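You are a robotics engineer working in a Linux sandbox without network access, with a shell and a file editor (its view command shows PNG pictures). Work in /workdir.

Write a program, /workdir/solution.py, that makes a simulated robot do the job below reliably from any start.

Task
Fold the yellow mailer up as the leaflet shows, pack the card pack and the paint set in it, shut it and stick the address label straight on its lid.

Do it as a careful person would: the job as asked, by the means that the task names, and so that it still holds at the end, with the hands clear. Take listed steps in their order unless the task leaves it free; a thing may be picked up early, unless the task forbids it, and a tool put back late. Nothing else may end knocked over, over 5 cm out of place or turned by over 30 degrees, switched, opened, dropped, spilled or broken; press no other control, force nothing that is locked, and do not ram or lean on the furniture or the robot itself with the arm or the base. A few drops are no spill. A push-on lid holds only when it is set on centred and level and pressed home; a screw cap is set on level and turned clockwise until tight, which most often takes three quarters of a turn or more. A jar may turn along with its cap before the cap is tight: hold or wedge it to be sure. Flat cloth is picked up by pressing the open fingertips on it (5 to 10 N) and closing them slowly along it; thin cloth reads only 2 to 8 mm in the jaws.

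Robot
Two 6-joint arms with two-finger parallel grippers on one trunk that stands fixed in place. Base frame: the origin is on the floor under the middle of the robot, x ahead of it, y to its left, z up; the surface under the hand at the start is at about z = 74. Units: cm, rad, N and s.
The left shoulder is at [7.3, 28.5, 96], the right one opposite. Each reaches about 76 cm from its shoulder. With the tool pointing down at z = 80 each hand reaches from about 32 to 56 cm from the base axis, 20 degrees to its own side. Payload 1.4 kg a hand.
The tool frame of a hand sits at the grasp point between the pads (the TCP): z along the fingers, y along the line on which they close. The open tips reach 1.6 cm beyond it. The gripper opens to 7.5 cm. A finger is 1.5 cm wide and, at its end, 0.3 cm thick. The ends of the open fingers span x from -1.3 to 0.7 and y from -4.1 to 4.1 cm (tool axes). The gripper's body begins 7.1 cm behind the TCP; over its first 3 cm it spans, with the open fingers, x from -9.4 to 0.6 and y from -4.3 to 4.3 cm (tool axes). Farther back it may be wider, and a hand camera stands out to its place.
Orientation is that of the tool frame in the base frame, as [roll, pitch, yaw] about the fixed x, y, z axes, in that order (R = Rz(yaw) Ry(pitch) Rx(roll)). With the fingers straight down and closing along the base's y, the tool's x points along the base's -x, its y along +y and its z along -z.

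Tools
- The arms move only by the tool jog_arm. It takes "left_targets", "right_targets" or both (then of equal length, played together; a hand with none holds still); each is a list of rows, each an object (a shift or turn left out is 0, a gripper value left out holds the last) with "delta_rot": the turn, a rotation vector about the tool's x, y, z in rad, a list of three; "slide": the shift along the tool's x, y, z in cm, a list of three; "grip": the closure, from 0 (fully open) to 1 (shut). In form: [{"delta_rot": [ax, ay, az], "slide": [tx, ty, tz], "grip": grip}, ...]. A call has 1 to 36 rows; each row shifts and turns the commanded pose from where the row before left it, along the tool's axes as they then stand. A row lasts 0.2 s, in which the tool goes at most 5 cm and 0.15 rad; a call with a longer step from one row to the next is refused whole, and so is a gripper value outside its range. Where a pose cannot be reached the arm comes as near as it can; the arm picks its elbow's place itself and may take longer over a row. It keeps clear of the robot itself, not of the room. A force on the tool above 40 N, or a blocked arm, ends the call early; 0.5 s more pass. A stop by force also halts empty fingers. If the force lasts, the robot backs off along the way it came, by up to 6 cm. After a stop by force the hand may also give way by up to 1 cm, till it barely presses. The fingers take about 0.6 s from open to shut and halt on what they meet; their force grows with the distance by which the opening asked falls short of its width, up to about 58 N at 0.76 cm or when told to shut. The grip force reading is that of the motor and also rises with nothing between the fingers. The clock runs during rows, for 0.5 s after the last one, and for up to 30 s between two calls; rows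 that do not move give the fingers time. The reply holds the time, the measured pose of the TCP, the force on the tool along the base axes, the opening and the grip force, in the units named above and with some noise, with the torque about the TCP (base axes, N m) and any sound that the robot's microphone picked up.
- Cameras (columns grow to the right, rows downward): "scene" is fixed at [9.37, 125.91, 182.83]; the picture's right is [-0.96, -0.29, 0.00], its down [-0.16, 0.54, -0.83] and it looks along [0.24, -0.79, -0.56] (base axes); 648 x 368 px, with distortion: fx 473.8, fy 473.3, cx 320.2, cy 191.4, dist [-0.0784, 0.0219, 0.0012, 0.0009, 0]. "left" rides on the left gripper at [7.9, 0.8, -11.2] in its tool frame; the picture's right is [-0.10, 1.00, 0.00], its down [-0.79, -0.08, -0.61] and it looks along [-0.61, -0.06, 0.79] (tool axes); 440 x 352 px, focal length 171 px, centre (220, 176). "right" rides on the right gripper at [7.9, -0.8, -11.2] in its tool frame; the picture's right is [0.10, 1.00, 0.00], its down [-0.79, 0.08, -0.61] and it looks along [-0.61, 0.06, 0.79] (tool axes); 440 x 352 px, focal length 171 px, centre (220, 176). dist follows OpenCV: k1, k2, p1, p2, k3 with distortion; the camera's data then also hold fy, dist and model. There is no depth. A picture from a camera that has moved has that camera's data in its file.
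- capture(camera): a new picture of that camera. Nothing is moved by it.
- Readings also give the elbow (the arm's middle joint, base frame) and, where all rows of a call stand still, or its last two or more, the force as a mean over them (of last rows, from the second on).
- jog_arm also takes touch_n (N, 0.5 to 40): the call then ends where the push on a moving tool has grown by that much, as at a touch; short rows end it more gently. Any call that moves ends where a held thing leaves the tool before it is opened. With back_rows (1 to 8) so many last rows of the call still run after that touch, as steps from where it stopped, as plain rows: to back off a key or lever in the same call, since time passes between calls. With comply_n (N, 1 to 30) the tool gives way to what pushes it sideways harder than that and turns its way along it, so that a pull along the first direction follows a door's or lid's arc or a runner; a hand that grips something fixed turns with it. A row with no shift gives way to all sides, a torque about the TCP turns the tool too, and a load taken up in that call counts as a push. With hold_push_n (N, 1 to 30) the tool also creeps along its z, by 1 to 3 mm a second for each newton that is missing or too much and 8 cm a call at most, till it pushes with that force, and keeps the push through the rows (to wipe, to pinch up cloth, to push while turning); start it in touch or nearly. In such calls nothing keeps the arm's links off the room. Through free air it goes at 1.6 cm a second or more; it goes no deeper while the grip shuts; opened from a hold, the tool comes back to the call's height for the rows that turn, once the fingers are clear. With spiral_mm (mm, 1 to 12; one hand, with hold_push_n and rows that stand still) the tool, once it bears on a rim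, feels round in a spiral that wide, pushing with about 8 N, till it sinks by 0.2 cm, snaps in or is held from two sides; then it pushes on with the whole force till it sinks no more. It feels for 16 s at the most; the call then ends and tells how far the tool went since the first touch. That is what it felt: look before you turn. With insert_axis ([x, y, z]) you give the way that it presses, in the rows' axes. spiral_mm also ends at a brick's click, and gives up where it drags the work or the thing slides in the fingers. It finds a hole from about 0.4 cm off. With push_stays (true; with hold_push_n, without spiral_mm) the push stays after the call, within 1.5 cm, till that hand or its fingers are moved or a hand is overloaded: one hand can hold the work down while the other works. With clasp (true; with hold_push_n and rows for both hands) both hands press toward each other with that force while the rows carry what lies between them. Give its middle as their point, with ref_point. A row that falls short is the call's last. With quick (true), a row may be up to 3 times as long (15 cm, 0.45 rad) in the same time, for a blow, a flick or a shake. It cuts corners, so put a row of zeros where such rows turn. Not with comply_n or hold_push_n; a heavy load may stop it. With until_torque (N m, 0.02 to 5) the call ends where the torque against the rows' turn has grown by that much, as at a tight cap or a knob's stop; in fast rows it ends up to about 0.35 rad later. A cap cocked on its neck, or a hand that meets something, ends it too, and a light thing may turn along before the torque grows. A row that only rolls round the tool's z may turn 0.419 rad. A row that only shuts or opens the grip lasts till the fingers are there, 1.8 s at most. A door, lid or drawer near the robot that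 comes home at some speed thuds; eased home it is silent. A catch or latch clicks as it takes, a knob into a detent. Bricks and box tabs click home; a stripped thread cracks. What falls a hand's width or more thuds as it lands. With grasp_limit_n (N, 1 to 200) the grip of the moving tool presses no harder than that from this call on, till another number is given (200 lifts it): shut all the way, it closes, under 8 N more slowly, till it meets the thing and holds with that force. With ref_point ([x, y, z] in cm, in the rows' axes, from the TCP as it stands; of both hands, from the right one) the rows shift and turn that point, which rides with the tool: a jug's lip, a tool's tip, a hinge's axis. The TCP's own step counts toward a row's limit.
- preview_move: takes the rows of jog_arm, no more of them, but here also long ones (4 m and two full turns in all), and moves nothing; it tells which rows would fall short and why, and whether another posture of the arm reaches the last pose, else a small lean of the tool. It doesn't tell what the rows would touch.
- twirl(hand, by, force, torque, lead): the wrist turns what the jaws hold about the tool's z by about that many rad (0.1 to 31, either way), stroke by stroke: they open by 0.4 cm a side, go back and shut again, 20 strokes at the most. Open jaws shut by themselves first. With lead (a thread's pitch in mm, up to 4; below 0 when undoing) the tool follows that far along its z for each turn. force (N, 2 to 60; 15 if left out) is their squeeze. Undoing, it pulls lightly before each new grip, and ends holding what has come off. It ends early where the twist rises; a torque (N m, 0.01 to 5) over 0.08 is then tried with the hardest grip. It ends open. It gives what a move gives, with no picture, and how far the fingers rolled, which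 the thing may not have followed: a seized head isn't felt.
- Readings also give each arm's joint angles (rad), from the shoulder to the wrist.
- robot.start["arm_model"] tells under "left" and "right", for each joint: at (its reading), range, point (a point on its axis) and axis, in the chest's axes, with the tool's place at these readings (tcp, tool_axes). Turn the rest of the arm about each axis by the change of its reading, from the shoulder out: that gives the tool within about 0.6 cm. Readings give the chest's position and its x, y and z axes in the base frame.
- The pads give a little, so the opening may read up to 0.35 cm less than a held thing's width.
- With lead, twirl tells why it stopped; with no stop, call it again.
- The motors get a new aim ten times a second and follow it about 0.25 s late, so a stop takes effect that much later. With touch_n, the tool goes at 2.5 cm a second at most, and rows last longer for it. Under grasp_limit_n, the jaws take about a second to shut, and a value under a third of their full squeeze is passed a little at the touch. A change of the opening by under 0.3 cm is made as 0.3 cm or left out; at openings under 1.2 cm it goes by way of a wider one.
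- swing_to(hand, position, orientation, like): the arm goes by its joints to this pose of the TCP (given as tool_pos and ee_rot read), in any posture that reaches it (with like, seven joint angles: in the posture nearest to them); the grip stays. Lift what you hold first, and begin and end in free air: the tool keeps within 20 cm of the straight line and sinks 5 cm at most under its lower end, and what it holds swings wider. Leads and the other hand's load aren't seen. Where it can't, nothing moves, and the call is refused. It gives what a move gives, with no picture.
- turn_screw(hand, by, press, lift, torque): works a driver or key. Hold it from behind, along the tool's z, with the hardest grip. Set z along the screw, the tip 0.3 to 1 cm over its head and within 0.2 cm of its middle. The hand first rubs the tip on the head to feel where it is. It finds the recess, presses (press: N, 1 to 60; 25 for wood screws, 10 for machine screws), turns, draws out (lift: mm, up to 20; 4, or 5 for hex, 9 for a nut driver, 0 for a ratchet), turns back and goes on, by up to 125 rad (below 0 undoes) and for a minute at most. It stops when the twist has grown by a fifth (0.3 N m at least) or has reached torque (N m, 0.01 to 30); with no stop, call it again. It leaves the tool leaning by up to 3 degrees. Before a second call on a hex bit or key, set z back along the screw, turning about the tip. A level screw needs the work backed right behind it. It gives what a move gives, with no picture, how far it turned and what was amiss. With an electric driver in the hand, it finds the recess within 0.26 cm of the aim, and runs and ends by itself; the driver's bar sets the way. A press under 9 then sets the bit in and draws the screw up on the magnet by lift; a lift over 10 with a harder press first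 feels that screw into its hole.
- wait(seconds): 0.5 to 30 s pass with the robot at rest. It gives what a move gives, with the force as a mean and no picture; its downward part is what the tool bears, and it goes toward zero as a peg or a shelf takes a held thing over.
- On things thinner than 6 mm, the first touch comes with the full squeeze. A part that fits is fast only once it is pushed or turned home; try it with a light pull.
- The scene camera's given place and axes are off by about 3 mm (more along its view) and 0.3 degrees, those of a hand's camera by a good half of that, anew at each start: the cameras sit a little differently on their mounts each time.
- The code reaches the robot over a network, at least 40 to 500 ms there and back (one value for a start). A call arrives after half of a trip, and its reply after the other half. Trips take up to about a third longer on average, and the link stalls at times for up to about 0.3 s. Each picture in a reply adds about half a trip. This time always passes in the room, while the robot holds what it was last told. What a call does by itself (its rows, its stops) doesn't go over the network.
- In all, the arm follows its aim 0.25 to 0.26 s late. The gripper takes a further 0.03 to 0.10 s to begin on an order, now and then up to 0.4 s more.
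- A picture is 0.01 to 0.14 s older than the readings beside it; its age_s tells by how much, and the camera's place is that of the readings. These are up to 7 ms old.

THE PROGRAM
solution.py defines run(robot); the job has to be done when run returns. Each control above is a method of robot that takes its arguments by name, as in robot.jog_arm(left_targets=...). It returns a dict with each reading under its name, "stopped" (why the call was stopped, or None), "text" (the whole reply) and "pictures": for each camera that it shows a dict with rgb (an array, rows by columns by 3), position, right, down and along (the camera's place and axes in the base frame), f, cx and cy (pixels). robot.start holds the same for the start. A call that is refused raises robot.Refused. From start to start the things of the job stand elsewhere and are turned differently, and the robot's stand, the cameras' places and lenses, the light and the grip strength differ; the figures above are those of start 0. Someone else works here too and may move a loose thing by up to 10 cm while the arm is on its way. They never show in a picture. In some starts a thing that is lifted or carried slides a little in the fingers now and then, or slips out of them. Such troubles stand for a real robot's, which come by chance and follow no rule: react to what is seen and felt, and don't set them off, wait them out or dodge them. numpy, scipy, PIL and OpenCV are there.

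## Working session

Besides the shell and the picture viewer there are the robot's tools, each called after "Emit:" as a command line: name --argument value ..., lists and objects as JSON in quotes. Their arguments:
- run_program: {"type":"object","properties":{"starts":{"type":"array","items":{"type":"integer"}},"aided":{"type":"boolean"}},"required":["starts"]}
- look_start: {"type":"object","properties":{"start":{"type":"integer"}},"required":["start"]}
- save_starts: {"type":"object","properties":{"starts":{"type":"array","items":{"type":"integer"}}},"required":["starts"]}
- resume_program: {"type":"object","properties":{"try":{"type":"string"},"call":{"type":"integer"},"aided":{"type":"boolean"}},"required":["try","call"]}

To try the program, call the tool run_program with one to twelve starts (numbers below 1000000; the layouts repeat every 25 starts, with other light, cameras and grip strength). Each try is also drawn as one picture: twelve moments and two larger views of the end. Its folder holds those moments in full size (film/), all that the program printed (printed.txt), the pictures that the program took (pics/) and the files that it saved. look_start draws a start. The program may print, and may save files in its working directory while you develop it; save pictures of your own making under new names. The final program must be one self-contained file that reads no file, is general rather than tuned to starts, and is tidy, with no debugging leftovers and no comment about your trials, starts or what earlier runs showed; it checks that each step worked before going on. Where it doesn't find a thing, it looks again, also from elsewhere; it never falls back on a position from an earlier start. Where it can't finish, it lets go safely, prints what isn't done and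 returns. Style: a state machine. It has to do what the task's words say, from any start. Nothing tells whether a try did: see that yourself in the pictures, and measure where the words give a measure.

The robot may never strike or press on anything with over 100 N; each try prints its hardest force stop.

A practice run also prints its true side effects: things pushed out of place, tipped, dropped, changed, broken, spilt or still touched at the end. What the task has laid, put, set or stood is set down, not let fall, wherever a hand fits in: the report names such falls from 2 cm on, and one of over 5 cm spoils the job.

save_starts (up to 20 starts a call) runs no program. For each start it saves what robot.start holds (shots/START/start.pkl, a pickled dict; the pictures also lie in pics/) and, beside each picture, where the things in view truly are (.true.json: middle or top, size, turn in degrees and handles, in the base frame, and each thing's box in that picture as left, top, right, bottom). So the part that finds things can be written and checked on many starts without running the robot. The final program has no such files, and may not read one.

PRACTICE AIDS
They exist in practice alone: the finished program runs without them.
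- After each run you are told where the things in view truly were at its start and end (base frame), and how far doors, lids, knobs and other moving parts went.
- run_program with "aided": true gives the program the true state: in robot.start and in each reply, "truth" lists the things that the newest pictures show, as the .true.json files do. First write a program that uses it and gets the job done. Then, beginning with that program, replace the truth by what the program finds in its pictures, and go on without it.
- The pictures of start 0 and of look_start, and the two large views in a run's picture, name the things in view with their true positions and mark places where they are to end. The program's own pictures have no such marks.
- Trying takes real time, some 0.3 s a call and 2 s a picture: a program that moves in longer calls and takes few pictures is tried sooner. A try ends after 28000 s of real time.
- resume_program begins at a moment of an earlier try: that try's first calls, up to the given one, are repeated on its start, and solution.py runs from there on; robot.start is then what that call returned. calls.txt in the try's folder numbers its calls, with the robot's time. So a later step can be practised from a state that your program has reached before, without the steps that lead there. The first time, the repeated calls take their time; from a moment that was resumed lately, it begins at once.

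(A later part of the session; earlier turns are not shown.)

View /workdir/runs/071_start4/film.png

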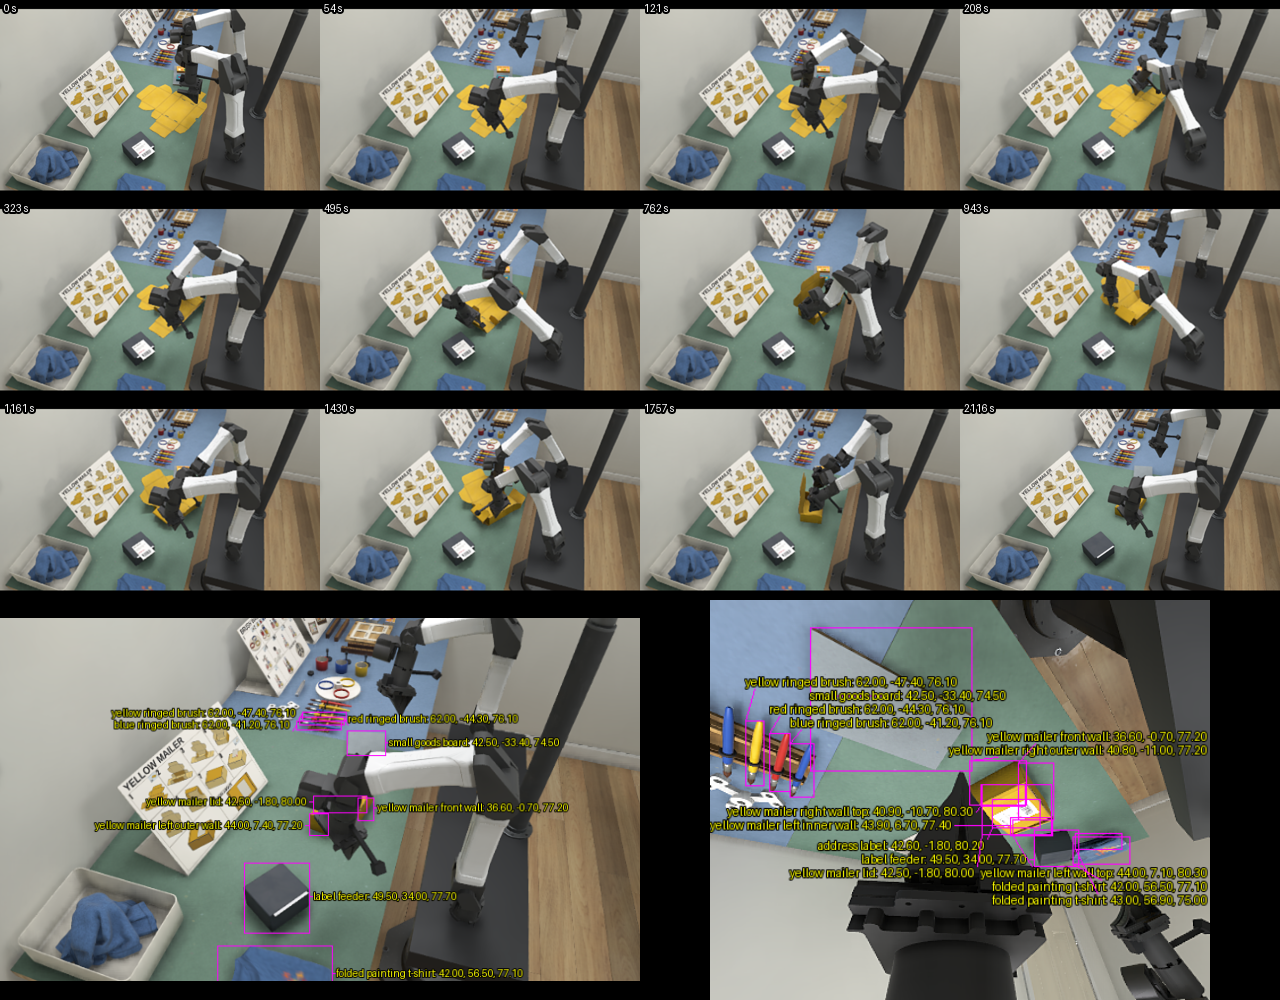

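```bash
cd /workdir/runs && for r in 070_* 071_*; do echo $r $(stat -c %y $r/ck_0.pkl | cut -c12-19) $(stat -c %y $r/out.txt | cut -c12-19) $(tail -1 $r/calls.txt | cut -c1-40) pics $(ls $r/pics | grep -c png); done; nproc; uptime
```

```text
070_start0 20:05:45 21:03:54 841 1508.5 s capture pics 254
070_start1 20:07:07 20:41:18 582 898.5 s capture pics 172
070_start11 20:05:34 21:00:06 869 1377.9 s capture pics 259
070_start15 20:06:38 20:53:42 727 1317.6 s capture pics 212
070_start2 20:05:43 21:07:41 1015 1494.0 s capture pics 239
070_start21 20:07:09 20:42:07 587 893.8 s capture pics 170
070_start6 20:07:08 20:24:20 272 511.4 s jog_arm pics 89
070_start8 20:05:44 20:49:56 654 1181.6 s capture pics 187
071_start10 21:34:39 22:25:14 666 1408.9 s capture pics 176
071_start14 21:34:38 21:49:42 300 512.0 s capture pics 95
071_start4 21:34:40 22:57:52 1402 2115.9 s capture pics 265
071_start7 21:34:40 22:21:03 857 1221.5 s capture pics 228
2
 23:00:22 up 12:13,  0 users,  load average: 0.19, 0.08, 0.06
```

```bash
cd /workdir && cat src/d_fold.py
```

```text
# ---------------------------------------------------------------- working flaps

# A way to do something: the hand, its (pose, opening, mailer) at key moments, its settings, its cost.
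Way = namedtuple('Way', 'hand keys settings cost')
WIDTH = {name: ((outline - crease[:2]) @ away[:2]).max() for name, (_, crease, away, outline) in PANELS.items()}
INSET, ROOT, GAPE, FLIPPED = 1.0, 1.5, 4.6, 21
ALONG = {'front': (-4.5, 4.5, -7, 7), 'back ear': (0, 1, -1), 'inner': (0, 2, -2)}    # where to take hold of a flap
SIDE_PARTS = ('outer', 'rim', 'inner', 'front ear', 'back ear')
HEEL = vec(0.6, 0, -7.2)
LENGTH = {name: np.ptp(outline @ away[1::-1]) for name, (_, _, away, outline) in PANELS.items()}
YIELD = 0.0135    # N m that bend one centimetre of a crease for good


def span(begin, end, step):
    return np.linspace(begin, end, int(abs(end - begin) / step) + 2)


def unfold(mailer, story):
    """The states that a list of changes (flap angles, or 'place') leads through."""
    for change in story:
        mailer = mailer.but(change)
        yield mailer


def between(a, b, t):
    return Mailer(blend(a.place, b.place, t), {name: a.angles[name] * (1 - t) + b.angles[name] * t for name in NAMES})


def milestones(mailer, story):
    """The states of a story from its start on, with one more between every two."""
    states = [mailer, *unfold(mailer, story)]
    return states + [between(a, b, 0.5) for a, b in zip(states, states[1:])]


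def outward(flap):
    """The direction off a flap's outer face, but level where that would lead down."""
    return unit(np.maximum(-flap[:3, 2], (-1, -1, 0)))


def grasp(name, stance, depth):
    """Tool pose in a flap's frame with so much of the flap between the fingers."""
    along, slant, facing = stance
    R = turn(X, -90) @ turn(Y, slant) @ aim(-Z, facing * X)
    return tip_at(R, (along, max(WIDTH[name] - depth, ROOT) + 0.6 * abs(sind(slant)), 0))


class Folder(Looker):
    """The ways of getting hold of a flap and bending it."""

    rests = None

    def choose(self, ways, touching, what, partner=None):
        """The way with the most room for its cost; room beyond 2 cm counts for little.

        The other arm is taken to be parked, unless it is busy or its way is given as `partner`."""
        def score(room, cost):
            return np.minimum(np.minimum(room, 1.6 + 0.2 * room), 2.8) - cost

        best, best_score = None, -np.inf
        for hand in dict.fromkeys(way.hand for way in ways):
            mine = [way for way in ways if way.hand is hand]
            other = self.other(hand)
            balls = other.balls(None if other.busy else other.parking) if partner is None else partner
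            poses = np.array([[key[0] for key in way.keys] for way in mine])
            costs, rooms = np.array([way.cost for way in mine]), hand.room(poses).min(1)
            order = np.argsort(-score(rooms, costs), kind='stable')
            for i in range(0, len(order), 12):
                some = [k for k in order[i:i + 12] if rooms[k] > 0 and score(rooms[k], costs[k]) > best_score]
                if not some:
                    continue
                keys = [key for k in some for key in mine[k].keys]
                gaps = self.clearance(hand, poses[some].reshape(-1, 4, 4), np.array([key[1] for key in keys]),
                                      np.array([key[2].frames for key in keys]), touching, balls)
                for k, room in zip(some, np.minimum(rooms[some], gaps.reshape(len(some), -1).min(1))):
                    if room > 0 and score(room, costs[k]) > best_score:
                        best, best_score = mine[k], score(room, costs[k])
        if best is None:
            raise NoRoom('no room to ' + what)
        return best._replace(cost=2.8 - best_score)

    def arrive(self, way):
        """Bring a hand to the first pose of a way and look at the mailer from there."""
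        other = self.other(way.hand)
        self.expect(not self.astray, 'something has been moved')
        if not other.busy:
            self.park(other)
        self.travel(way.hand, *way.keys[0][:2])
        before = self.mailer.place
        self.look()
        shift, angle = distance(before, self.mailer.place)
        self.expect(shift < 2 and angle < 0.12, 'the mailer has moved')
        self.expect(not self.astray, 'something has been moved')

    # -- raising a flap from the table

    def astride(self, name, stance, inset, lean, opening):
        """Jaws astride a crease, one fingertip on the card `inset` inside it, leaning inward about that tip."""
        along, slant, facing = stance
        frame = self.mailer.flap(name, 0)
        R = frame[:3, :3] @ turn(X, lean) @ turn(Y, slant) @ aim(-Z, facing * X)
        return tip_at(R, apply(frame, (along, -inset, CARD / 2 + 0.4 * abs(sind(slant)))), facing * opening / 2)

    def pinning(self, name, stance, inset, lean, opening, force=16):
        return pressing(self.astride(name, stance, inset, lean, opening), opening, -force * Z, stance[2] * opening / 2)

    def plan_flip(self, name):
        ways = []
        for lean in (48, 42, 36, 30):
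            raised = self.mailer.but({name: lean})
            for stance in product(ALONG[kind(name)], (0, 12, -12, 25, -25), (1, -1)):
                at = partial(self.astride, name, stance, INSET, opening=OPEN)
                keys = [(shifted(at(0), 5 * Z), OPEN, self.mailer), (at(0), OPEN, self.mailer), (at(lean), OPEN, raised)]
                ways += [Way(hand, keys, (stance, lean), abs(stance[1]) / 40 + (48 - lean) / 12) for hand in self.hands.values()]
        return self.choose(ways, ['table', name], 'flip a flap')

    def flip(self, name, way):
        """Pin the card with one finger, catch the flap's edge with the other and tip the hand over."""
        hand, (stance, lean) = way.hand, way.settings
        rest = self.mailer.angles[name]
        inset = INSET if rest > 8 else min(INSET, (OPEN - WIDTH[name]) / 2 + 0.1)
        at = partial(self.pinning, name, stance, inset)
        reach = WIDTH[name] * cosd(rest) + inset
        asked = reach - 2.4
        self.move(hand, Target(shifted(at(-3, OPEN).pose, 0.7 * Z), OPEN))
        self.settle(hand)
        self.move(hand, at(-3, OPEN, force=0), at(-3, OPEN), speed=0.7)
        self.play({hand: [at(-3, reach)._replace(opening=asked)]}, grasp_limit_n=13)
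        self.clench(hand)
        caught = hand.opening
        self.play({hand: [at(a, max(caught - a / 35, asked))._replace(opening=asked) for a in span(0, lean, 3.5)]})
        hand.target = hand.target._replace(opening=hand.opening)
        self.move(hand, at(lean - 12, OPEN, force=4), Target(shifted(at(5, OPEN).pose, 5 * Z)), spin=0.14)
        self.mailer = self.mailer.but({name: max(rest + 8, FLIPPED)})

    def clench(self, hand):
        """Wait until closing jaws stand still."""
        for _ in range(4):
            before = hand.opening
            self.wait(0.5)
            if abs(hand.opening - before) < 0.06:
                return

    # -- pinching a flap that stands off the table

    def around(self, name, stance, depth, angle):
        """Half-open jaws, set for a flap at `angle`, round its edge as it stands.

        Gives the pose clear of the edge, the pose with the outer finger on it, and how deep it is in the jaws."""
        flap = self.mailer.flap(name, angle)
        edge = apply(self.mailer.flap(name), (0, WIDTH[name], -CARD / 2))
        depth = min(depth, (edge[2] - TABLE - 0.35 - 0.6 * abs(sind(stance[1]))) / max(flap[2, 1], 0.1))
        M = shifted(flap @ grasp(name, stance, depth), edge - apply(flap, (0, WIDTH[name], -GAPE / 2)))
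        gap = GAPE / 2 - min((angle - self.mailer.angles[name]) / 30, 1.1)
        return shifted(M, gap * outward(flap)), M, depth

    def plan_pinch(self, name, hands, alongs, stories, depth=2.4, slants=(0, 12, -12, 25, -25)):
        """A stance in which to pinch a flap, and then to lead it through one of the stories."""
        ways = []
        for bend in (0,) if name in self.locked else (0, 18, 35, 47, 57):
            angle = self.mailer.angles[name] + bend
            plots = [milestones(self.mailer.but({name: angle}), story) for story in stories]
            for stance in product(alongs, slants, (1, -1)):
                M, _, deep = self.around(name, stance, depth, angle)
                hold = grasp(name, stance, deep)
                for rank, states in enumerate(plots):
                    keys = [(back_off(M, deep + 3.5), GAPE, self.mailer), (M, GAPE, self.mailer)]
                    keys += [(state.flap(name) @ hold, CARD, state) for state in states]
                    cost = abs(stance[1]) / 60 + (bend / 50) ** 2 + 0.4 * rank
                    ways += [Way(hand, keys, (stance, depth, angle, stories[rank]), cost) for hand in hands]
        return self.choose(ways, ['table', name], 'pinch a flap')

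    def pinch(self, name, way):
        hand, (stance, depth, angle, _) = way.hand, way.settings
        self.arrive(way)
        clear, M, depth = self.around(name, stance, depth, angle)
        self.move(hand, back_off(clear, depth + 2), clear)
        self.settle(hand, 0.2)
        flap, bend = self.mailer.flap(name, angle), max(angle - self.mailer.angles[name], 0)
        near = depth * np.tan(np.radians(bend)) + 0.6
        closed = shifted(M, (near - GAPE) / 2 * flap[:3, 2])
        self.move(hand, M, Target(closed, near), speed=0.6)
        self.move(hand, Target(shifted(closed, bend / 80 * outward(flap)), 0), grasp_limit_n=12)
        self.rests = dict(self.mailer.angles)
        self.mailer = self.mailer.but({name: angle})
        self.grip(hand, name, grasp(name, stance, depth))

    # -- leading a pinched flap

    def grip(self, hand, name, hold):
        M = self.mailer.flap(name) @ hold
        self.move(hand, Target(M, 0), speed=0.7, grasp_limit_n=45)
        self.clench(hand)
        self.expect(0.12 < hand.opening < 0.8, 'the flap is not between the fingers')
        hand.busy = name, hold

    def bending(self, mailer, name, point, press):
        """Force and moment at a point of a flap that keep its creases bent.

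        With `press`, the flap also has to hold the mailer down with that force."""
        screws, moments = [], []
        while name != 'base':
            angle, frame = mailer.angles[name], mailer.flap(name)
            give = 7 + 0.42 * abs(angle)
            self.rests[name] = np.clip(self.rests[name], angle - give, angle + give)
            if name[0] != 'rim':
                screws.append(np.r_[np.cross(frame[:3, 0], point - frame[:3, 3]) / 100, frame[:3, 0]])
                moments.append(YIELD * LENGTH[name] * (angle - self.rests[name]) / give)
            name = PANELS[name][0]
        down = vec(0, 0, -press, 0, 0, 0)
        scale = vec(0.3, 0.3, 0, 0.04, 0.04, 0.04) if press else np.repeat((1, 0.04), 3)
        return down + scale * np.linalg.lstsq(np.array(screws) * scale, moments - np.array(screws) @ down, rcond=0.05)[0]

    def lead(self, hand, story, press=0):
        """Take the pinched flap through a story."""
        name, hold = hand.busy
        targets = []
        for state in unfold(self.mailer, story):
            shift, angle = distance(self.mailer.flap(name) @ hold, state.flap(name) @ hold)
            for t in span(0, 1, 1 / (max(angle / 0.07, shift / 1.2) + 0.1))[1:]:
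                now = between(self.mailer, state, t)
                M = now.flap(name) @ hold
                targets.append(Target(M, 0, self.bending(now, name, M[:3, 3], press)))
            self.mailer = state
        self.move(hand, *targets)

    def relax(self, hand, names, press=0):
        """Ease the creases back to where they will rest, as far as the arm has room."""
        (held, hold), rested = hand.busy, self.mailer.but({name: self.rests[name] for name in names})
        for share in (1, 0.75, 0.5, 0.25, 0):
            state = between(self.mailer, rested, share)
            if self.leeway(hand, (state.flap(held) @ hold)[None], CARD, state) > 0.3:
                break
        self.lead(hand, [state.angles], press)
        self.mailer = rested

    def let_go(self, hand):
        M, hand.busy = hand.target.pose, None
        self.move(hand, Target(M, 0), Target(M, 3), Target(M, 3))
        self.withdraw(hand, M)

    # -- dragging the mailer

    def crowding(self, places, margin):
        """How badly the mailer would lack a margin from what stands round it, at each of some places."""
        allowance = {'table': 99, 'trunk': 6, 'leaflet': margin - 0.7, 'feeder': -0.2 * margin}
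        room = np.min([outside(obstacle, GRID + (TABLE + 0.5) * Z) + allowance.get(name, 0)
                       for name, obstacle in self.obstacles.items()], 0)
        frames, marks = inv(self.mailer.place) @ self.mailer.frames, np.flatnonzero(ON_CREASE < 0)[::4]
        outline = np.r_[apply(frames[OWNER[marks]], MARK[marks, None])[:, 0], np.unique(apply(frames, CORNERS).reshape(-1, 3), axis=0)]
        cells = np.moveaxis(apply(places, outline)[..., :2] - GRID[0, 0, :2], -1, 0)
        lack = np.maximum(margin - map_coordinates(room, cells, order=1, mode='nearest', prefilter=False), 0) ** 2
        sides = [lack[..., outline[:, 0] * side > 0].max(-1) for side in (1, -1)]
        return sum(sides) + 3 * np.maximum(self.table_edge + 5.5 - places[..., 0, 3], 0) ** 2

    def work_places(self):
        """Places for the mailer that differ from one another, the most promising first."""
        options = np.array(list(product(np.arange(34, 47), np.arange(-14, 15), np.arange(-120, -59, 5))), float)
        places = flat_pose(*options.T)
        costs = np.sum(((options - (39.5, 0, -90)) / (1.5, 5, 9)) ** 2, 1) + 0.4 * self.crowding(places, 3.5) + 9 * self.crowding(places, 0.5)
        for _ in range(16):
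            best = costs.argmin()
            yield places[best]
            costs[np.all(np.abs(options - options[best]) < (1.5, 2.5, 7), 1)] = np.inf

    def slide_path(self, goal):
        """Places through which the mailer can slide to a goal."""
        origin, steps = vec(*goal[:2, 3], yaw_of(goal)) - (14, 24, 180), vec(2, 2, 10)
        cells = np.moveaxis(np.indices((17, 25, 37)), 0, -1)
        places = flat_pose(*np.moveaxis(origin + steps * cells, -1, 0))
        tolls = np.array([self.crowding(layer, 1.5) for layer in places])
        moves = np.linalg.norm(np.moveaxis(np.indices((3, 3, 3)) - 1, 0, -1), axis=-1)
        to_go = np.where(np.all(cells == (7, 12, 18), -1), 0, 1e6)
        for _ in range(45):
            to_go = np.minimum(to_go, grey_erosion(to_go, structure=-moves, mode='nearest') + tolls)
        here = vec(*self.mailer.place[:2, 3], origin[2] + (yaw_of(self.mailer.place) - origin[2]) % 360)
        cell, path = np.clip(np.round((here - origin) / steps), 0, cells[-1, -1, -1]).astype(int), []
        while to_go[tuple(cell)] > 0:
            costs = np.pad(to_go, 1, constant_values=1e7)[tuple(slice(i, i + 3) for i in cell)] + moves + 1e7 * (moves == 0)
            cell = cell + np.unravel_index(costs.argmin(), moves.shape) - 1
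            path.append(places[tuple(cell)])
        return path[::-2][::-1] or [goal]

    def plan_drag(self, name, path):
        """A pinch on a flap that takes the mailer along as much of a path as it can."""
        counts = sorted({int(np.ceil(len(path) * share)) for share in (1, 0.7, 0.45, 0.2)}, reverse=True)
        stories = [[{'place': M} for M in path[:n] + path[n - 1:n] * (len(path) - n)] for n in counts]
        way = self.plan_pinch(name, self.hands.values(), ALONG[kind(name)][:2], stories)
        return way._replace(cost=way.cost + 2 * np.mean([step['place'] is not M for step, M in zip(way.settings[-1], path)]))

    def imagine(self, mailer, plan, *arguments):
        """The way that a planning method would give with the mailer in another state, or None."""
        real, self.mailer = self.mailer, mailer
        try:
            return plan(*arguments)
        except NoRoom:
            return None
        finally:
            self.mailer = real

    # -- holding the mailer down

    def plan_hold(self, hand, beside=None):
        """Jaws on a finished side wall, or else shut fingers on the base, out of the way that the other hand will go."""
        side, partner, states = -hand.side, None, [self.mailer]
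        if beside:
            poses, openings, mailers = zip(*beside.keys)
            partner, states = arm_balls(side, np.array(poses), np.array(openings)), states + list(mailers[::-2])
        if ('outer', side) in self.locked:
            touching, opening, force = list(product(SIDE_PARTS, [side])), 3, 5
            holds = [(self.over_wall(side, 0.9, y, 3.7, slant), abs(slant - 48) / 40) for y in (1, -1) for slant in (48, 34, 20)]
        else:
            touching, opening, force = ['table'], 0.5, 18
            holds = [(tip_at(aim(vec(ahead, inward * side, -1), turn(Z, roll) @ -X), apply(self.mailer.place, (x * side, y, 0.4))),
                      np.hypot(ahead, inward - 0.6) + 0.1 * x)
                     for x, y, ahead, inward, roll in product((3, 5.5), (-1, 2.2), (0, 0.3, 0.6), (0.3, 0.6, 0.9), range(-90, 91, 30))]
        ways = [Way(hand, [(shifted(M, 6 * Z), opening, self.mailer)] + [(M, opening, state) for state in states],
                    (inv(self.mailer.place) @ M, force), cost) for M, cost in holds]
        return self.choose(ways, touching, 'hold the mailer down', partner=partner)

    def steadied(self, hand, plan, *arguments):
        """A way for a hand from a planning method, with the other hand holding the mailer clear of it."""
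        holder = self.other(hand)
        if holder.busy:
            with suppress(NoRoom):
                way = plan(*arguments)
                if way.cost < 2.4:
                    return way
            self.lift_off(holder)
        beside = plan(*arguments)
        try:
            way = self.plan_hold(holder, beside)
        except NoRoom:
            way = self.plan_hold(holder)
        self.arrive(way)
        M = self.mailer.place @ way.settings[0]
        self.move(holder, shifted(M, 5 * Z), shifted(M, 0.7 * Z), M, speed=1.5)
        self.hold(holder, M, way.settings[1])
        return plan(*arguments)

    def hold(self, hand, M, force):
        self.move(hand, pressing(M, 0, -force * Z), loose=True, grasp_limit_n=200)
        hand.busy = True

    def lift_off(self, hand):
        if hand.busy:
            M, hand.busy = hand.target.pose, None
            gape = 3 if hand.opening > 0.5 else 0
            self.move(hand, Target(M, 0), Target(M, gape), Target(M, gape), shifted(M, 7 * Z))

    # -- sweeping a flap round with shut fingers

    def behind(self, mailer, name, stance, spot):
        """Shut fingers that just touch the outer face of a flap, their tips near a spot of it."""
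        flap, index, (pointing, lean, roll) = mailer.flap(name), NAMES.index(name), stance
        away = outward(flap)
        R = aim(pointing - lean * away, turn(Z, roll) @ -X)
        upright = abs(flap[2, 0]) < 0.5
        radius = spot[1] - 0.06 * max(90 - mailer.angles[name], 0) * upright
        M, shifts = tip_at(R, apply(flap, (spot[0], radius, 0))), np.arange(0, 8, 0.05)
        balls = apply(M, HAND_BALLS[:FINGERS, :3]) + shifts[:, None, None] * away
        gaps = panel_gaps(mailer.frames[index], balls, index)[:, 0] - RADII[:FINGERS]
        return shifted(M, shifts[gaps.min(1) < 0].max(initial=0) * away)

    def swept(self, name, angle):
        """The mailer with a flap pushed to an angle; a wall gives a little when its ear is pushed."""
        parent = PANELS[name][0]
        give = np.clip((angle - 90) / 60, 0, 1) * {'base': 0, 'lid': 12 + self.mailer.angles['lid']}.get(parent, 8)
        return self.mailer.but({name: angle, parent: self.mailer.angles[parent] - give})

    def plan_sweep(self, name, hand, angle, spot):
        """An ear jams on the table if its wall is pushed over, so the fingers lean to touch it low down."""
        lean = 0.42 * (kind(name) == 'front ear' and 'front' not in self.locked)
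        states = [self.swept(name, a) for a in np.linspace(self.mailer.angles[name] - 14, angle, 5)]
        ways = []
        for ahead, inward, roll in product((0, 0.2, 0.4, 0.6), (0, 0.2, 0.4, 0.6), range(-90, 91, 30)):
            stance = vec(ahead, -inward * hand.side, -1), lean, roll
            keys = [(self.behind(state, name, stance, spot), 0, state) for state in states]
            stand_off = max(-apply(inv(state.flap(name)) @ M, TIP * Z)[2] for M, _, state in keys[:3])
            ways.append(Way(hand, [(shifted(keys[0][0], 5 * Z), 0, self.mailer)] + keys, (stance, spot, angle),
                            np.hypot(ahead, inward - 0.2) + (3 * max(stand_off - 0.6, 0) if lean else 0.6 * abs(sind(roll)))))
        return self.choose(ways, [name, 'table'], 'sweep a flap round')

    def sweep(self, name, way, stays):
        hand, (stance, spot, angle) = way.hand, way.settings
        self.arrive(way)
        begin = self.mailer.angles[name]
        rest = max(0.58 * angle, begin)

        def at(a, rest):
            state = self.swept(name, a)
            force = YIELD * LENGTH[name] * np.clip((a - rest) / (7 + 0.42 * a), 0, 1) / spot[1] * 100
            return pressing(self.behind(state, name, stance, spot), 0, force * state.flap(name)[:3, 2])

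        start = at(begin - 14, begin)
        self.move(hand, shifted(start.pose, 4 * Z), start, *(at(a, begin) for a in span(begin, angle, 12)))
        self.wait(1)
        self.move(hand, *(at(a, rest) for a in span(angle, rest - 12, 18)[1:]), shifted(at(rest - 12, rest).pose, 6 * Z))
        self.mailer = self.mailer.but({name: stays})

    # -- rolling a side wall over

    def cup(self, side, outer, bent, lean, slack, slant, y):
        """Jaws round a side wall: one fingertip on the inner wall, the other `slack` cm outside the outer wall."""
        rim = np.clip((bent - 135) * 1.3, 0, 90)
        mailer = self.mailer.but({('outer', side): outer, ('rim', side): rim, ('inner', side): bent - rim})
        R = mailer.flap(('outer', side), 0)[:3, :3] @ turn(X, -lean) @ turn(Y, slant * side) @ aim(-Z, side * X)
        touch = apply(mailer.flap(('inner', side)), (-y * side, 3.5, -CARD / 2))
        corner, across = mailer.flap(('rim', side))[:3, 3], side * R[:, 1]
        normal = -mailer.flap(('outer', side))[:3, 2]
        opening = max(across @ (touch - corner), normal @ (corner - touch) / -(normal @ across)) + CARD / 2 + slack
        opening = np.clip(opening, 0.6, OPEN)
        return tip_at(R, touch, side * opening / 2), opening, mailer

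    def cup_path(self, side, stance, step):
        (slant, lean), outer = stance, self.mailer.angles['outer', side]
        bent = self.mailer.angles['rim', side] + self.mailer.angles['inner', side]
        stages = np.array([(outer, bent - 22, lean, 1.5, slant, 0.5), (outer + 10, 88, lean, 0.6, slant, 0.5),
                           (74, 96, lean, 0, slant, 0.5), (89, 100, min(lean, 42), 0, slant, 0.5),
                           (89, 130, 24, 0, max(slant, 40), 1), (89, 150, 8, 0, max(slant, 44), 1.5)])
        keys = [self.cup(side, *(a * (1 - t) + b * t)) for a, b in zip(stages, stages[1:]) for t in np.arange(0, 1, step)]
        return [(back_off(keys[0][0], 5), keys[0][1], self.mailer)] + keys + [self.cup(side, *stages[-1])]

    def over_wall(self, side, opening, y=3.4, z=1.8, slant=48):
        """Jaws deep over a rolled wall, the outer finger on it; at the usual depth the hand's heel is on the rim."""
        R = self.mailer.flap(('outer', side), 0)[:3, :3] @ turn(Y, slant * side) @ aim(-Z, side * X)
        return tip_at(R, apply(self.mailer.place, (side * (9.45 - opening / 2), y, z)))

    def plan_roll(self, hand, side):
        ways = []
        for stance in product((20, 28, 35, 42), (50, 42, 35)):
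            keys = self.cup_path(side, stance, 1)
            keys.append((self.over_wall(side, 2.5, z=3.5), 2.5, keys[-1][2]))
            ways.append(Way(hand, keys, stance, abs(stance[0] - 35) / 50 + (50 - stance[1]) / 15))
        return self.choose(ways, ['table', *product(SIDE_PARTS, [side])], 'roll a side wall')

    def follow(self, hand, keys):
        """Take the fingertips along a path against the card's spring, pushing harder where they lag."""
        self.move(hand, *(Target(*key[:2]) for key in keys[:2]), grasp_limit_n=200)
        self.settle(hand, 0.2)
        force = np.zeros(3)
        for i in range(2, len(keys), 2):
            self.move(hand, *(pressing(M, opening, force) for M, opening, _ in keys[i:i + 2]), loose=True)
            force = np.clip(force + 2 * (apply(hand.target.pose, TIP * Z) - hand.tip()), (-3, -3, -7), (3, 3, 2))

    def roll(self, side, way):
        """Stand the outer wall up, fold the inner wall down over the ears and squeeze it till the rim gives."""
        hand = way.hand
        self.arrive(way)
        self.follow(hand, self.cup_path(side, way.settings, 0.25))
        hand.busy = True
        for _ in range(8):
            self.move(hand, *[pressing(self.over_wall(side, 1, 1.5, 3.6), 0, -5 * Z)] * 4, loose=True)
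            if hand.opening < 1.05:
                return
        raise Trouble('the side wall does not close')

    def seat(self, hand, side):
        """Bend the rim with the heel of the hand, squeeze the tabs over their slots and press them in."""
        def heel(opening, force):
            return Target(M, opening, np.r_[-force * Z, np.cross(M[:3, :3] @ HEEL / 100, -force * Z)])

        def press(opening, most):
            self.jaws(hand, opening)
            for _ in range(8):
                if -hand.target.push[2] < most - 2 and self.clicks == clicks:
                    self.play({hand: [heel(opening, min(8 - hand.target.push[2], most))]})
            self.wait(0.5)

        clicks = self.clicks
        self.move(hand, Target(hand.pose, hand.opening), Target(hand.pose, 1.7), loose=True)
        for most, y in ((24, 3.4), (27, 3.4), (30, 4.3), (30, 3.4), (32, 4.3), (32, 2.6)):
            M = shifted(self.over_wall(side, 1, y), 0.3 * side * self.mailer.place[:3, 0])
            self.move(hand, Target(shifted(M, 1.4 * Z), 3.4), heel(3.4, 2), speed=0.6, loose=True)
            press(3.4, most)
            self.move(hand, heel(3.4, 1), loose=True)
            for opening in (1.02, 0, 1.6):
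                if self.clicks == clicks:
                    press(opening, most)
            self.move(hand, heel(1.6, 0), loose=True)
            if self.clicks > clicks:
                return
        raise Trouble('the tabs do not click')
```

```bash
cd /workdir && awk '/== CK.*make room to crease/{n++} n==1' runs/071_start14/out.txt | head -34 | cut -c1-190; grep -E "^ >|FIT" runs/071_start14/out.txt | cut -c1-170 | head -20
```

```text
== CK 59 make room to crease t=126 
 EFFORTS 47 -11 -114: x2 | 39 -7 -85: 6.8 | 39 -10 -85: 1.5 | 37 -6 -90: 14.3 | 41 -8 -80: 6.7 | 39 -4 -90: x2 | 39 -8 -75: 2.3
 SLIDE 47.3 -11.0 -114 > 39.0 -10.0 -85 2
 > flip a flap right ((-4.5, -25, -1), 48) cost 1.0 k2 Rfe/finger0:3.9 j4:4.6
#60 145s r [4.5 -8.5 5.5] m[-0.02 0.11 0.05] 0.3° F [-0 0 1] o7.48 
 LOOK #62 145s cpu0.1 fit 0.46 off 0.00 -0.14 0.5° |  | ERR  
#63 147s r [4.4 -8.6 1 ] m[-0.05 0.19 0.04] 0.1° F [0 0 1] o7.48 
#64 148s r [4.6 -8.9 0.9] m[0.09 -0.08 -0.05] 0.2° F [-1 0 -1] o7.48 
#65 149s r [4.5 -8.8 1 ] m[-0.05 -0 0.03] 0.3° F [-0 1 -1] o7.48 
#66 151s r [4.4 -9.1 0.4] m[-0.05 -0.3 0.09] 1.8° F [0 2 17] o7.45 lag8.5/0.26 
#67 152s r [4.6 -8.9 0.4] m[0.06 -0.36 0.08] 1.5° F [1 -1 19] o6.54 lag7.9/0.25 
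#69 157s r [4.6 -6.8 2.4] m[0.13 0.01 -0.01] 0.8° F [1 -3 16] o4.40 lag6.5/0.17 
#70 159s r [4.7 -9 5.6] m[0.17 -0.19 -0.22] 0.4° F [-2 2 -0] o7.50 
 LOOK #72 159s cpu0.4 fit 0.49 off -0.09 -0.10 0.5° |  | ERR  
#73 161s r [4.6 -9 1 ] m[0.12 -0.19 0.04] 0.4° F [-1 0 2] o7.50 
#74 162s r [4.5 -8.9 1 ] m[-0.03 -0.03 0.03] 0.3° F [1 -1 1] o7.50 
#75 164s r [4.4 -9.1 0.4] m[-0.08 -0.29 0.14] 1.6° F [1 3 19] o7.45 lag8.5/0.26 
#76 165s r [4.5 -8.9 0.4] m[-0.02 -0.42 0.09] 1.5° F [1 -1 18] o6.56 lag8.0/0.25 
#78 170s r [4.6 -6.8 2.4] m[0.06 0.05 -0.01] 0.9° F [2 -3 17] o4.44 lag6.6/0.17 
#79 172s r [4.6 -9 5.6] m[0.12 -0.17 -0.23] 0.4° F [-2 2 -0] o7.46 
 LOOK #81 172s cpu0.4 fit 0.46 off -0.07 -0.14 0.5° |  | ERR  
#82 174s r [4.6 -8.9 1 ] m[0.13 -0.03 -0.01] 0.3° F [1 1 2] o7.46 
#83 174s r [4.5 -8.9 0.9] m[0.03 -0.07 -0.11] 0.1° F [1 -0 1] o7.46 
#84 175s r [4.5 -8.9 1 ] m[-0.01 -0.04 -0.01] 0.3° F [-1 2 -2] o7.46 
#85 177s r [4.3 -9.1 0.4] m[-0.21 -0.24 0.15] 1.9° F [1 2 20] o7.41 lag8.6/0.27 
#86 178s r [4.3 -8.9 0.4] m[-0.16 -0.39 0.12] 1.6° F [1 -1 17] o6.54 lag8.0/0.25 
#88 183s r [4.5 -6.6 2.4] m[-0.01 0.19 -0.04] 1.4° F [1 -3 18] o4.40 lag6.6/0.16 
#89 185s r [4.6 -9 5.4] m[0.09 -0.2 -0.35] 0.4° F [-2 2 -2] o7.50 
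 LOOK #91 185s cpu0.4 fit 0.48 off -0.03 -0.14 0.5° |  | ERR  
#92 187s r [4.6 -9 0.9] m[0.05 -0.17 -0.06] 0.1° F [-2 3 1] o7.50 
#93 188s r [4.7 -8.9 0.9] m[0.16 -0.06 -0.12] 0.3° F [2 -2 -0] o7.50 
#94 189s r [4.6 -8.8 0.9] m[0.07 -0.01 -0.05] 0.4° F [0 -1 -1] o7.50 
#95 191s r [4.3 -9 0.4] m[-0.22 -0.14 0.14] 2.2° F [1 3 18] o7.45 lag8.5/0.27 
#96 192s r [4.4 -8.8 0.4] m[-0.11 -0.3 0.1 ] 1.9° F [-0 -1 17] o6.60 lag7.9/0.25 
 FIT #23 38s cpu3 share 1.00 true 48.9 -10.4 -113 gauge 1.24 -1.11 -1.3°
 FIT #59 126s cpu6 share 1.00 true 48.9 -10.4 -112 gauge 1.19 -1.22 -1.8°
 > flip a flap right ((-4.5, -25, -1), 48) cost 1.0 k2 Rfe/finger0:3.9 j4:4.6
 > flip a flap right ((-4.5, -25, -1), 48) cost 1.0 k2 Rfe/finger0:3.9 j4:6.0
 > flip a flap right ((4.5, -25, -1), 48) cost 0.9 k2 Lfe/finger1:4.6 reach:4.7
 > flip a flap right ((4.5, -25, -1), 48) cost 0.9 k2 Lfe/finger1:4.6 reach:5.7
 > flip a flap right ((4.5, -25, -1), 48) cost 0.9 k2 Lfe/finger1:4.6 table/body:6.1
```

```bash
cd /workdir && awk '/== CK.*make room to crease/{n++} n==1' runs/071_start10/out.txt | head -24 | cut -c1-190; grep -E "^ >" runs/071_start10/out.txt | cut -c1-170 | head -6
```

```text
== CK 64 make room to crease t=160 
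 EFFORTS 40 -5 -77: x2 | 39 -6 -90: x4 | 39 -7 -100: x4 | 37 -6 -90: 9.5 | 39 -7 -75: 4.7 | 37 -6 -100: x4 | 39 -9 -90: 5.3 | 39 -10 -75: 1.6 | 37 -6 -80: 5.9
 SLIDE 40.5 -5.0 -77 > 39.0 -10.0 -75 1
 > flip a flap left ((4.5, 25, 1), 48) cost 1.0 k2 Lfe/finger0:3.9 feeder/cam:4.9
#65 171s l [-4.4 -8.7 5.7] m[0.13 -0.04 0.25] 0.3° F [1 0 0] o7.48 
 LOOK #67 171s cpu0.1 fit 0.40 off -0.07 -0.03 0.1° |  | ERR  
#68 174s l [-4.5 -8.8 1 ] m[-0.03 0.03 0.06] 0.2° F [0 0 1] o7.48 
#69 176s l [-4.3 -9.1 0.6] m[0.19 -0.27 0.29] 1.7° F [-1 2 18] o7.45 lag9.2/0.29 
#70 177s l [-4.4 -8.8 0.6] m[0.05 -0.24 0.27] 1.6° F [-2 -1 18] o6.83 lag8.7/0.27 
#72 183s l [-4.5 -6.6 2.5] m[-0.03 0.27 0.05] 1.0° F [-1 -3 18] o4.59 lag7.0/0.16 
#73 185s l [-4.7 -8.8 5.7] m[-0.16 0.02 -0.1 ] 0.1° F [3 3 -2] o7.51 
 LOOK #75 185s cpu0.3 fit 0.48 off -0.00 -0.09 0.2° |  | ERR  
#76 189s l [-4.5 -8.7 1 ] m[0.02 0.08 0.05] 0.2° F [-1 0 2] o7.51 
#77 191s l [-4.3 -9.1 0.6] m[0.22 -0.24 0.31] 1.9° F [-1 2 18] o7.48 lag9.3/0.29 
#78 192s l [-4.5 -8.8 0.6] m[0.05 -0.3 0.27] 1.6° F [-0 -1 17] o6.83 lag8.7/0.27 
#80 198s l [-4.5 -6.7 2.6] m[0.01 0.23 0.06] 1.5° F [-1 -2 16] o4.56 lag6.9/0.16 
#81 200s l [-4.6 -8.8 5.7] m[-0.09 0.04 -0.09] 0.4° F [2 2 -1] o7.51 
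 LOOK #83 200s cpu0.3 fit 0.46 off 0.02 -0.11 0.1° |  | ERR  
#84 203s l [-4.6 -8.7 1.3] m[-0.05 0.15 0.29] 0.3° F [2 2 0] o7.51 
#85 204s l [-4.5 -8.8 0.9] m[-0.02 0 -0.05] 0.3° F [-1 -0 2] o7.51 
#86 207s l [-4.2 -9.1 0.6] m[0.28 -0.3 0.31] 1.9° F [-1 1 20] o7.48 lag9.4/0.29 
#87 209s l [-4.3 -8.8 0.6] m[0.2 -0.29 0.28] 1.6° F [-1 -2 20] o6.72 lag8.9/0.28 
#89 214s l [-4.4 -6.5 2.5] m[0.1 0.39 0.04] 1.4° F [-1 -2 18] o4.37 lag7.2/0.16 
#90 217s l [-4.6 -9 5.4] m[-0.14 -0.17 -0.43] 0.5° F [-1 1 -1] o7.51 
 > flip a flap left ((4.5, 25, 1), 48) cost 1.0 k2 Lfe/finger0:3.9 feeder/cam:4.9
 > flip a flap left ((4.5, 25, 1), 48) cost 1.0 k2 Lfe/finger0:3.9 feeder/cam:5.0
 > pinch a flap right ((-4.5, 0, -1), 2.4, 71.8, ()) cost 1.3 k2 Rfe/finger4:3.7 trunk/body:7.6
 > pinch a flap right ((-4.5, 0, -1), 2.4, 69.6, (fr=110)) cost 1.4 k1 Rfe/finger4:3.6 trunk/link1:4.2
 > flip a flap right ((0, 12, 1), 48) cost 0.3 k2 ba/body:6.1 table/body:6.4
 > pinch a flap right ((1, 12, 1), 2.4, 38.7, (Rbe=140)) cost 0.6 k3 reach:4.5 ba/body:4.8
```

```bash
cd /workdir && cat src/b_arm.py; sed -n 1,100p src/a_geo.py | grep -nE "STIFF|FRICT|def (pressing|aim|tip_at|true_pose|joint_)|LIMITS" 
```

```text
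# ---------------------------------------------------------------- moving

class Trouble(Exception):
    """A step could not be done as planned; the job looks again and retries."""


class NoRoom(Trouble):
    """The arms cannot do a step with the mailer where it is."""


# A true tool pose, the jaws' opening, and the force and moment to exert there.
Target = namedtuple('Target', 'pose opening push', defaults=(None, np.zeros(6)))
USUAL_ERRORS = np.r_[np.zeros(18), 0, 0.001, -0.0005, 0.009, 0.013, 0.006]


def pressing(M, opening, force, side=0.0):
    """Target that exerts a force with the fingertips, `side` cm off the middle."""
    lever = M[:3, :3] @ vec(0, side, TIP) / 100
    return Target(M, opening, np.r_[force, np.cross(lever, force)])


class Hand:
    """One arm: its readings, its calibration and what it was last told."""

    def __init__(self, side, reply):
        self.side, self.name = side, 'left' if side > 0 else 'right'
        self.errors = USUAL_ERRORS.copy()
        self.parking = pose(aim(vec(0.15, -0.25 * side, -1), vec(-1, 0.8 * side, 0)), (31, 30 * side, 95))
        self.busy = None
        self.cargo = np.zeros((0, 4))
        self.update(reply)
        self.rebase()
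        self.mount = inv(self.read) @ camera_of(reply['pictures'][self.name])

    def update(self, reply):
        R = Rotation.from_euler('xyz', reply[self.name + '_ee_rot']).as_matrix()
        self.read = pose(R, reply[self.name + '_tool_pos'])
        self.q = inverse(self.side, self.read)[0]
        self.opening = reply[self.name + '_opening']

    def rebase(self):
        """Take the measured pose as the commanded one, as the robot does after a stop."""
        self.commanded, self.commanded_q, self.wanted_q = self.read, self.q, self.q
        self.lead, self.trim, self.checks = np.zeros(6), np.zeros(6), 0
        self.target = Target(self.pose, self.opening)

    def check(self):
        """In free air the readings show what is commanded, which a stop leaves a little uncertain."""
        self.checks += 1
        self.commanded = blend(self.commanded, chain(self.side, self.q + self.lead)[0], max(1 / self.checks, 0.15))
        self.commanded_q = inverse(self.side, self.commanded)[0]

    @property
    def load(self):
        """Joint torques beyond friction."""
        lag = self.commanded_q - self.q
        return (lag - np.clip(lag, -FRICTION, FRICTION)) * STIFFNESS

    @property
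    def pose(self):
        return true_pose(self.side, self.q, self.errors, self.load)

    def tip(self, side=0):
        return apply(self.pose, (0, side * self.opening / 2, TIP))

    def joints_for(self, M):
        """The joint readings at which the tool truly has this pose."""
        read = M
        for _ in range(3):
            q, _ = inverse(self.side, read)
            read = chain(self.side, q)[0] @ inv(true_pose(self.side, q, self.errors)) @ M
        return inverse(self.side, read)[0]

    def room(self, M):
        """How far poses are from the arm's limits, in a measure like centimetres."""
        q, slack = inverse(self.side, M)
        q = q - self.errors[:6]
        return np.minimum(20 * np.minimum(q - LIMITS[:, 0], LIMITS[:, 1] - q).min(-1), 2 * slack) - 1.2

    def balls(self, M=None):
        return arm_balls(self.side, self.target.pose if M is None else M, self.target.opening)

    def command(self, target):
        """Pose to command for a target: ahead of it by the friction and the load."""
        q = self.joints_for(target.pose)
        self.lead = np.clip(self.lead + 3 * (q - self.wanted_q), -FRICTION, FRICTION)
        self.wanted_q, self.target = q, target
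        load = torques(self.side, q, target.push[:3], target.pose[:3, 3], target.push[3:])
        q = q + self.lead + self.trim + load * (1 / STIFFNESS + self.errors[18:24])
        self.commanded_q = np.clip(q, LIMITS[:, 0] + 0.01, LIMITS[:, 1] - 0.01)
        return chain(self.side, self.commanded_q)[0]

    def line(self, targets, speed, spin):
        """Targets at even steps along straight lines."""
        steps, last = [], self.target
        for goal in targets:
            goal = goal if isinstance(goal, Target) else Target(goal)
            if goal.opening is None:
                goal = goal._replace(opening=last.opening)
            shift, angle = distance(last.pose, goal.pose)
            count = int(np.ceil(max(shift / speed, angle / spin, abs(goal.opening - last.opening) / 1.5,
                                    np.abs(goal.push - last.push).max() / (3.5 if goal.push[2] < last.push[2] else 6), 0.5)))
            for t in np.arange(1, count + 1) / count:
                steps.append(Target(blend(last.pose, goal.pose, t), last.opening * (1 - t) + goal.opening * t,
                                    last.push * (1 - t) + goal.push * t))
            last = goal
        return steps


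def block(M, size):
    """An obstacle: a box that stands on the pose M."""
    return inv(M @ pose(None, (0, 0, size[2] / 2))), vec(*size) / 2


def outside(obstacle, points):
    """Distance of points from an obstacle."""
    into, half = obstacle
    beyond = np.abs(apply(into, points)) - half
    return np.linalg.norm(np.maximum(beyond, 0), axis=-1) + np.minimum(beyond.max(-1), 0)


FIXTURES = {'table': block(flat_pose(60, 0, 0, TABLE - 10), (120, 240, 10)),
            'trunk': block(flat_pose(0, 0, 0, 60), (34.5, 87, 26.5)),
            'leaflet': block(flat_pose(78, 0, 0), (22, 200, 30)),
            'unseen': block(flat_pose(45, 0, 0), (60, 240, 9))}


class Arms:
    """Both arms, with a map of what they must keep clear of."""

    def __init__(self, robot):
        self.robot = robot
        self.hands = {side: Hand(side, robot.start) for side in (1, -1)}
        self.obstacles = dict(FIXTURES)
        self.mailer = Mailer(np.eye(4))
        self.clicks = 0
        self.random = np.random.default_rng(0)

    def other(self, hand):
        return self.hands[-hand.side]

    def expect(self, condition, complaint):
        if not condition:
            raise Trouble(complaint)

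    def take(self, reply):
        for hand in self.hands.values():
            hand.update(reply)
        self.clicks += str(reply.get('heard')).count('click')
        return reply

    def wait(self, seconds):
        return self.take(self.robot.wait(seconds=seconds))

    def play(self, paths, **options):
        """Run targets, one a row. Gives what went wrong, if anything; a push may aim beyond the arm's reach."""
        rows, short = {hand: [] for hand in paths}, False
        pressed = any(target.push.any() for hand, path in paths.items() for target in [hand.target, *path])
        for i in range(max(map(len, paths.values()))):
            goals = {hand: hand.command(path[min(i, len(path) - 1)]) for hand, path in paths.items()}
            gaps = np.array([distance(hand.commanded, M) for hand, M in goals.items()])
            count = int(np.ceil(max((gaps / (4.8, 0.145)).max(), 0.5)))
            for hand, M in goals.items():
                begin = hand.commanded
                for t in np.arange(1, count + 1) / count:
                    step = inv(hand.commanded) @ blend(begin, M, t)
                    hand.commanded = hand.commanded @ step
                    rows[hand].append({'slide': step[:3, 3].tolist(), 'delta_rot': rotvec(step[:3, :3]).tolist(),
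                                       'grip': float(np.clip(1 - hand.target.opening / OPEN, 0, 1))})
                hand.commanded = M
        for i in range(0, max(map(len, rows.values())), 36):
            batch = {hand.name + '_targets': mine[i:i + 36] for hand, mine in rows.items()}
            reply = self.take(self.robot.jog_arm(**batch, **options))
            if reply['stopped']:
                self.after_stop(paths)
                return reply['stopped']
            short = short or 'short by' in reply['text']
        return 'a pose was out of reach' if short and not pressed else None

    def after_stop(self, moving):
        """A stop cancels what both arms were told; a hand that only held something down presses anew."""
        resting = {hand: hand.target for hand in self.hands.values() if hand not in moving}
        for hand in self.hands.values():
            hand.rebase()
        for hand, target in resting.items():
            hand.target = hand.target._replace(opening=target.opening)
            if target.push.any():
                self.play({hand: hand.line([target], 2, 0.1)})

    def move(self, hand, *targets, speed=2.0, spin=0.1, loose=False, **options):
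        """Straight lines through targets. A stop is trouble, but card may slide out of `loose` jaws."""
        steps = hand.line(targets, speed, spin)
        for _ in range(4):
            stop = self.play({hand: steps}, **options)
            if not stop:
                return
            if 'left the tool' not in stop or hand.name in stop and not loose:
                break
            nearest = np.argmin([distance(hand.pose, step.pose) @ vec(1, 15) for step in steps])
            steps = hand.line(steps[min(nearest + 1, len(steps) - 1):], speed, spin)
        raise Trouble(stop)

    def jaws(self, hand, opening, **options):
        """Work the fingers and leave the arm as it is told."""
        rows = [{'grip': float(1 - opening / OPEN)}] * 2
        if self.take(self.robot.jog_arm(**{hand.name + '_targets': rows}, **options))['stopped']:
            self.after_stop([hand])
        hand.target = hand.target._replace(opening=opening)

    def settle(self, hand, tolerance=0.12):
        """In free air, take out what is left between the tool and its target."""
        for _ in range(3):
            shift, angle = distance(hand.pose, hand.target.pose)
            if shift < tolerance and angle < 0.012:
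                return
            miss = hand.wanted_q - hand.q
            lead = np.where(np.abs(miss) > 0.0015, np.sign(miss) * FRICTION, hand.lead)
            hand.trim = np.clip(hand.trim + 0.8 * miss * (lead * hand.lead > 0), -0.02, 0.02)
            hand.lead = lead
            self.move(hand, hand.target)

    # -- clearance and routes

    def clearance(self, hand, poses, opening, frames, touching=(), partner=None):
        """For each pose, the least gap of an arm from the room, the mailer's panels and the other arm.

        The fingers may meet whatever `touching` names; the table stands for flat panels, too."""
        centres = np.concatenate([arm_balls(hand.side, poses, opening), apply(poses, hand.cargo[:, :3])], 1)
        radii = np.r_[RADII, hand.cargo[:, 3]]
        gaps = panel_gaps(frames, centres) - radii
        met = np.array([name in touching for name in NAMES]) | ('table' in touching) & (frames[..., 2, 2] > 0.995)
        gaps[..., :FINGERS] += 99 * met[..., None]
        gaps = [gaps.min((1, 2))]
        for name, obstacle in self.obstacles.items():
            gaps.append((outside(obstacle, centres) - radii)[:, FINGERS * (name in touching):].min(1))
        if partner is not None:
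            apart = cdist(centres.reshape(-1, 3), partner.reshape(-1, 3)) - np.resize(RADII, partner.size // 3)
            gaps.append((apart.min(1).reshape(len(poses), -1) - radii).min(1) - 1)
        return np.min(gaps, axis=0)

    def route(self, hand, goal, opening):
        """A path of poses to the goal that is straight in the joints between a few waypoints."""
        begin, side = hand.target.pose, hand.side
        gaps = partial(self.clearance, hand, opening=max(opening, hand.target.opening),
                       frames=self.mailer.frames, partner=self.other(hand).balls())
        ends = np.array([begin, goal])
        tight = gaps(ends)

        def leg(a, b):
            count = int(np.ceil(max(np.abs((b - a) * (50, 50, 40, 32, 28, 22)).sum() / 4.5, 1)))
            poses = chain(side, np.linspace(a, b, count + 1)[1:])[0]
            need = (tight - 0.3 + 0.15 * cdist(poses[:, :3, 3], ends[:, :3, 3])).min(1)
            return list(poses) if np.all(gaps(poses) >= np.minimum(need, 2.0)) else None

        draw, rest, joints = self.random.uniform, vec(0.1, 0.1, 1.4, 1.2, 1.57, 0), inverse(side, ends)[0]
        low, high = np.minimum(LIMITS[:, 0] + 0.12, joints.min(0)), np.maximum(LIMITS[:, 1] - 0.12, joints.max(0))
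        for attempt in range(500):
            lifts = np.maximum(draw(-0.3, 1, 3), 0) * min(attempt / (1 + len(hand.cargo)), 15)
            stops = [inverse(side, shifted(M, lift * Z))[0] for M, lift in zip(ends, lifts)]
            middle = stops[0] + (stops[1] - stops[0]) * draw(0.2, 0.8)
            if attempt % 3 == 1:
                stops.insert(1, inverse(side, shifted(chain(side, middle)[0], (draw(-16, 2), draw(-6, 6), lifts[2])))[0])
            elif attempt % 3 == 2 and attempt > 12 * (1 + len(hand.cargo)):
                stops.insert(1, middle + (rest - middle) * draw(0, 1.2, 6))
            stops = [joints[0], *np.clip(stops, low, high), joints[1]]
            path = []
            for a, b in zip(stops, stops[1:]):
                poses = leg(a, b)
                if poses is None:
                    break
                path += poses
            else:
                return path
        raise Trouble('no free way for the %s hand' % hand.name)

    def travel(self, hand, goal, opening=None):
        """Go through free air to a pose."""
        opening = hand.target.opening if opening is None else opening
        path, kept = self.route(hand, goal, opening), [hand.target.pose]
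        for M, after in zip(path, path[1:]):
            shift, angle = distance(kept[-1], after)
            if shift > 4.3 or angle > 0.125:
                kept.append(M)
        hand.trim = np.zeros(6)
        self.move(hand, *kept[1:3], *(Target(M, opening) for M in kept[3:] + [goal]), speed=4.5, spin=0.135)
        if not len(hand.cargo):
            hand.check()

    def park(self, hand):
        if distance(hand.target.pose, hand.parking)[0] > 1:
            self.travel(hand, hand.parking, 0)

    def leeway(self, hand, poses, opening, mailer):
        """How far poses are from the arm's limits and from all that is not between or under the fingers."""
        touching = [*NAMES, *self.obstacles.keys() - {'trunk'}]
        return np.minimum(hand.room(poses), self.clearance(hand, poses, opening, mailer.frames, touching, self.other(hand).balls()))

    def withdraw(self, hand, M):
        """Draw the fingers back along themselves, and upward where the arm cannot go that far."""
        backs, merits = (7, 5, 3.2, 1.5), (0.3, 0.2, 0.1, -0.9)
        ways = np.array([(back_off(M, min(by, 3)), shifted(back_off(M, by), (7 - by) * Z)) for by in backs])
        rooms = self.leeway(hand, ways.reshape(-1, 4, 4), hand.target.opening, self.mailer).reshape(-1, 2).min(1)
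        self.move(hand, *ways[np.argmax(np.minimum(rooms, 0) + merits)], loose=True)
```

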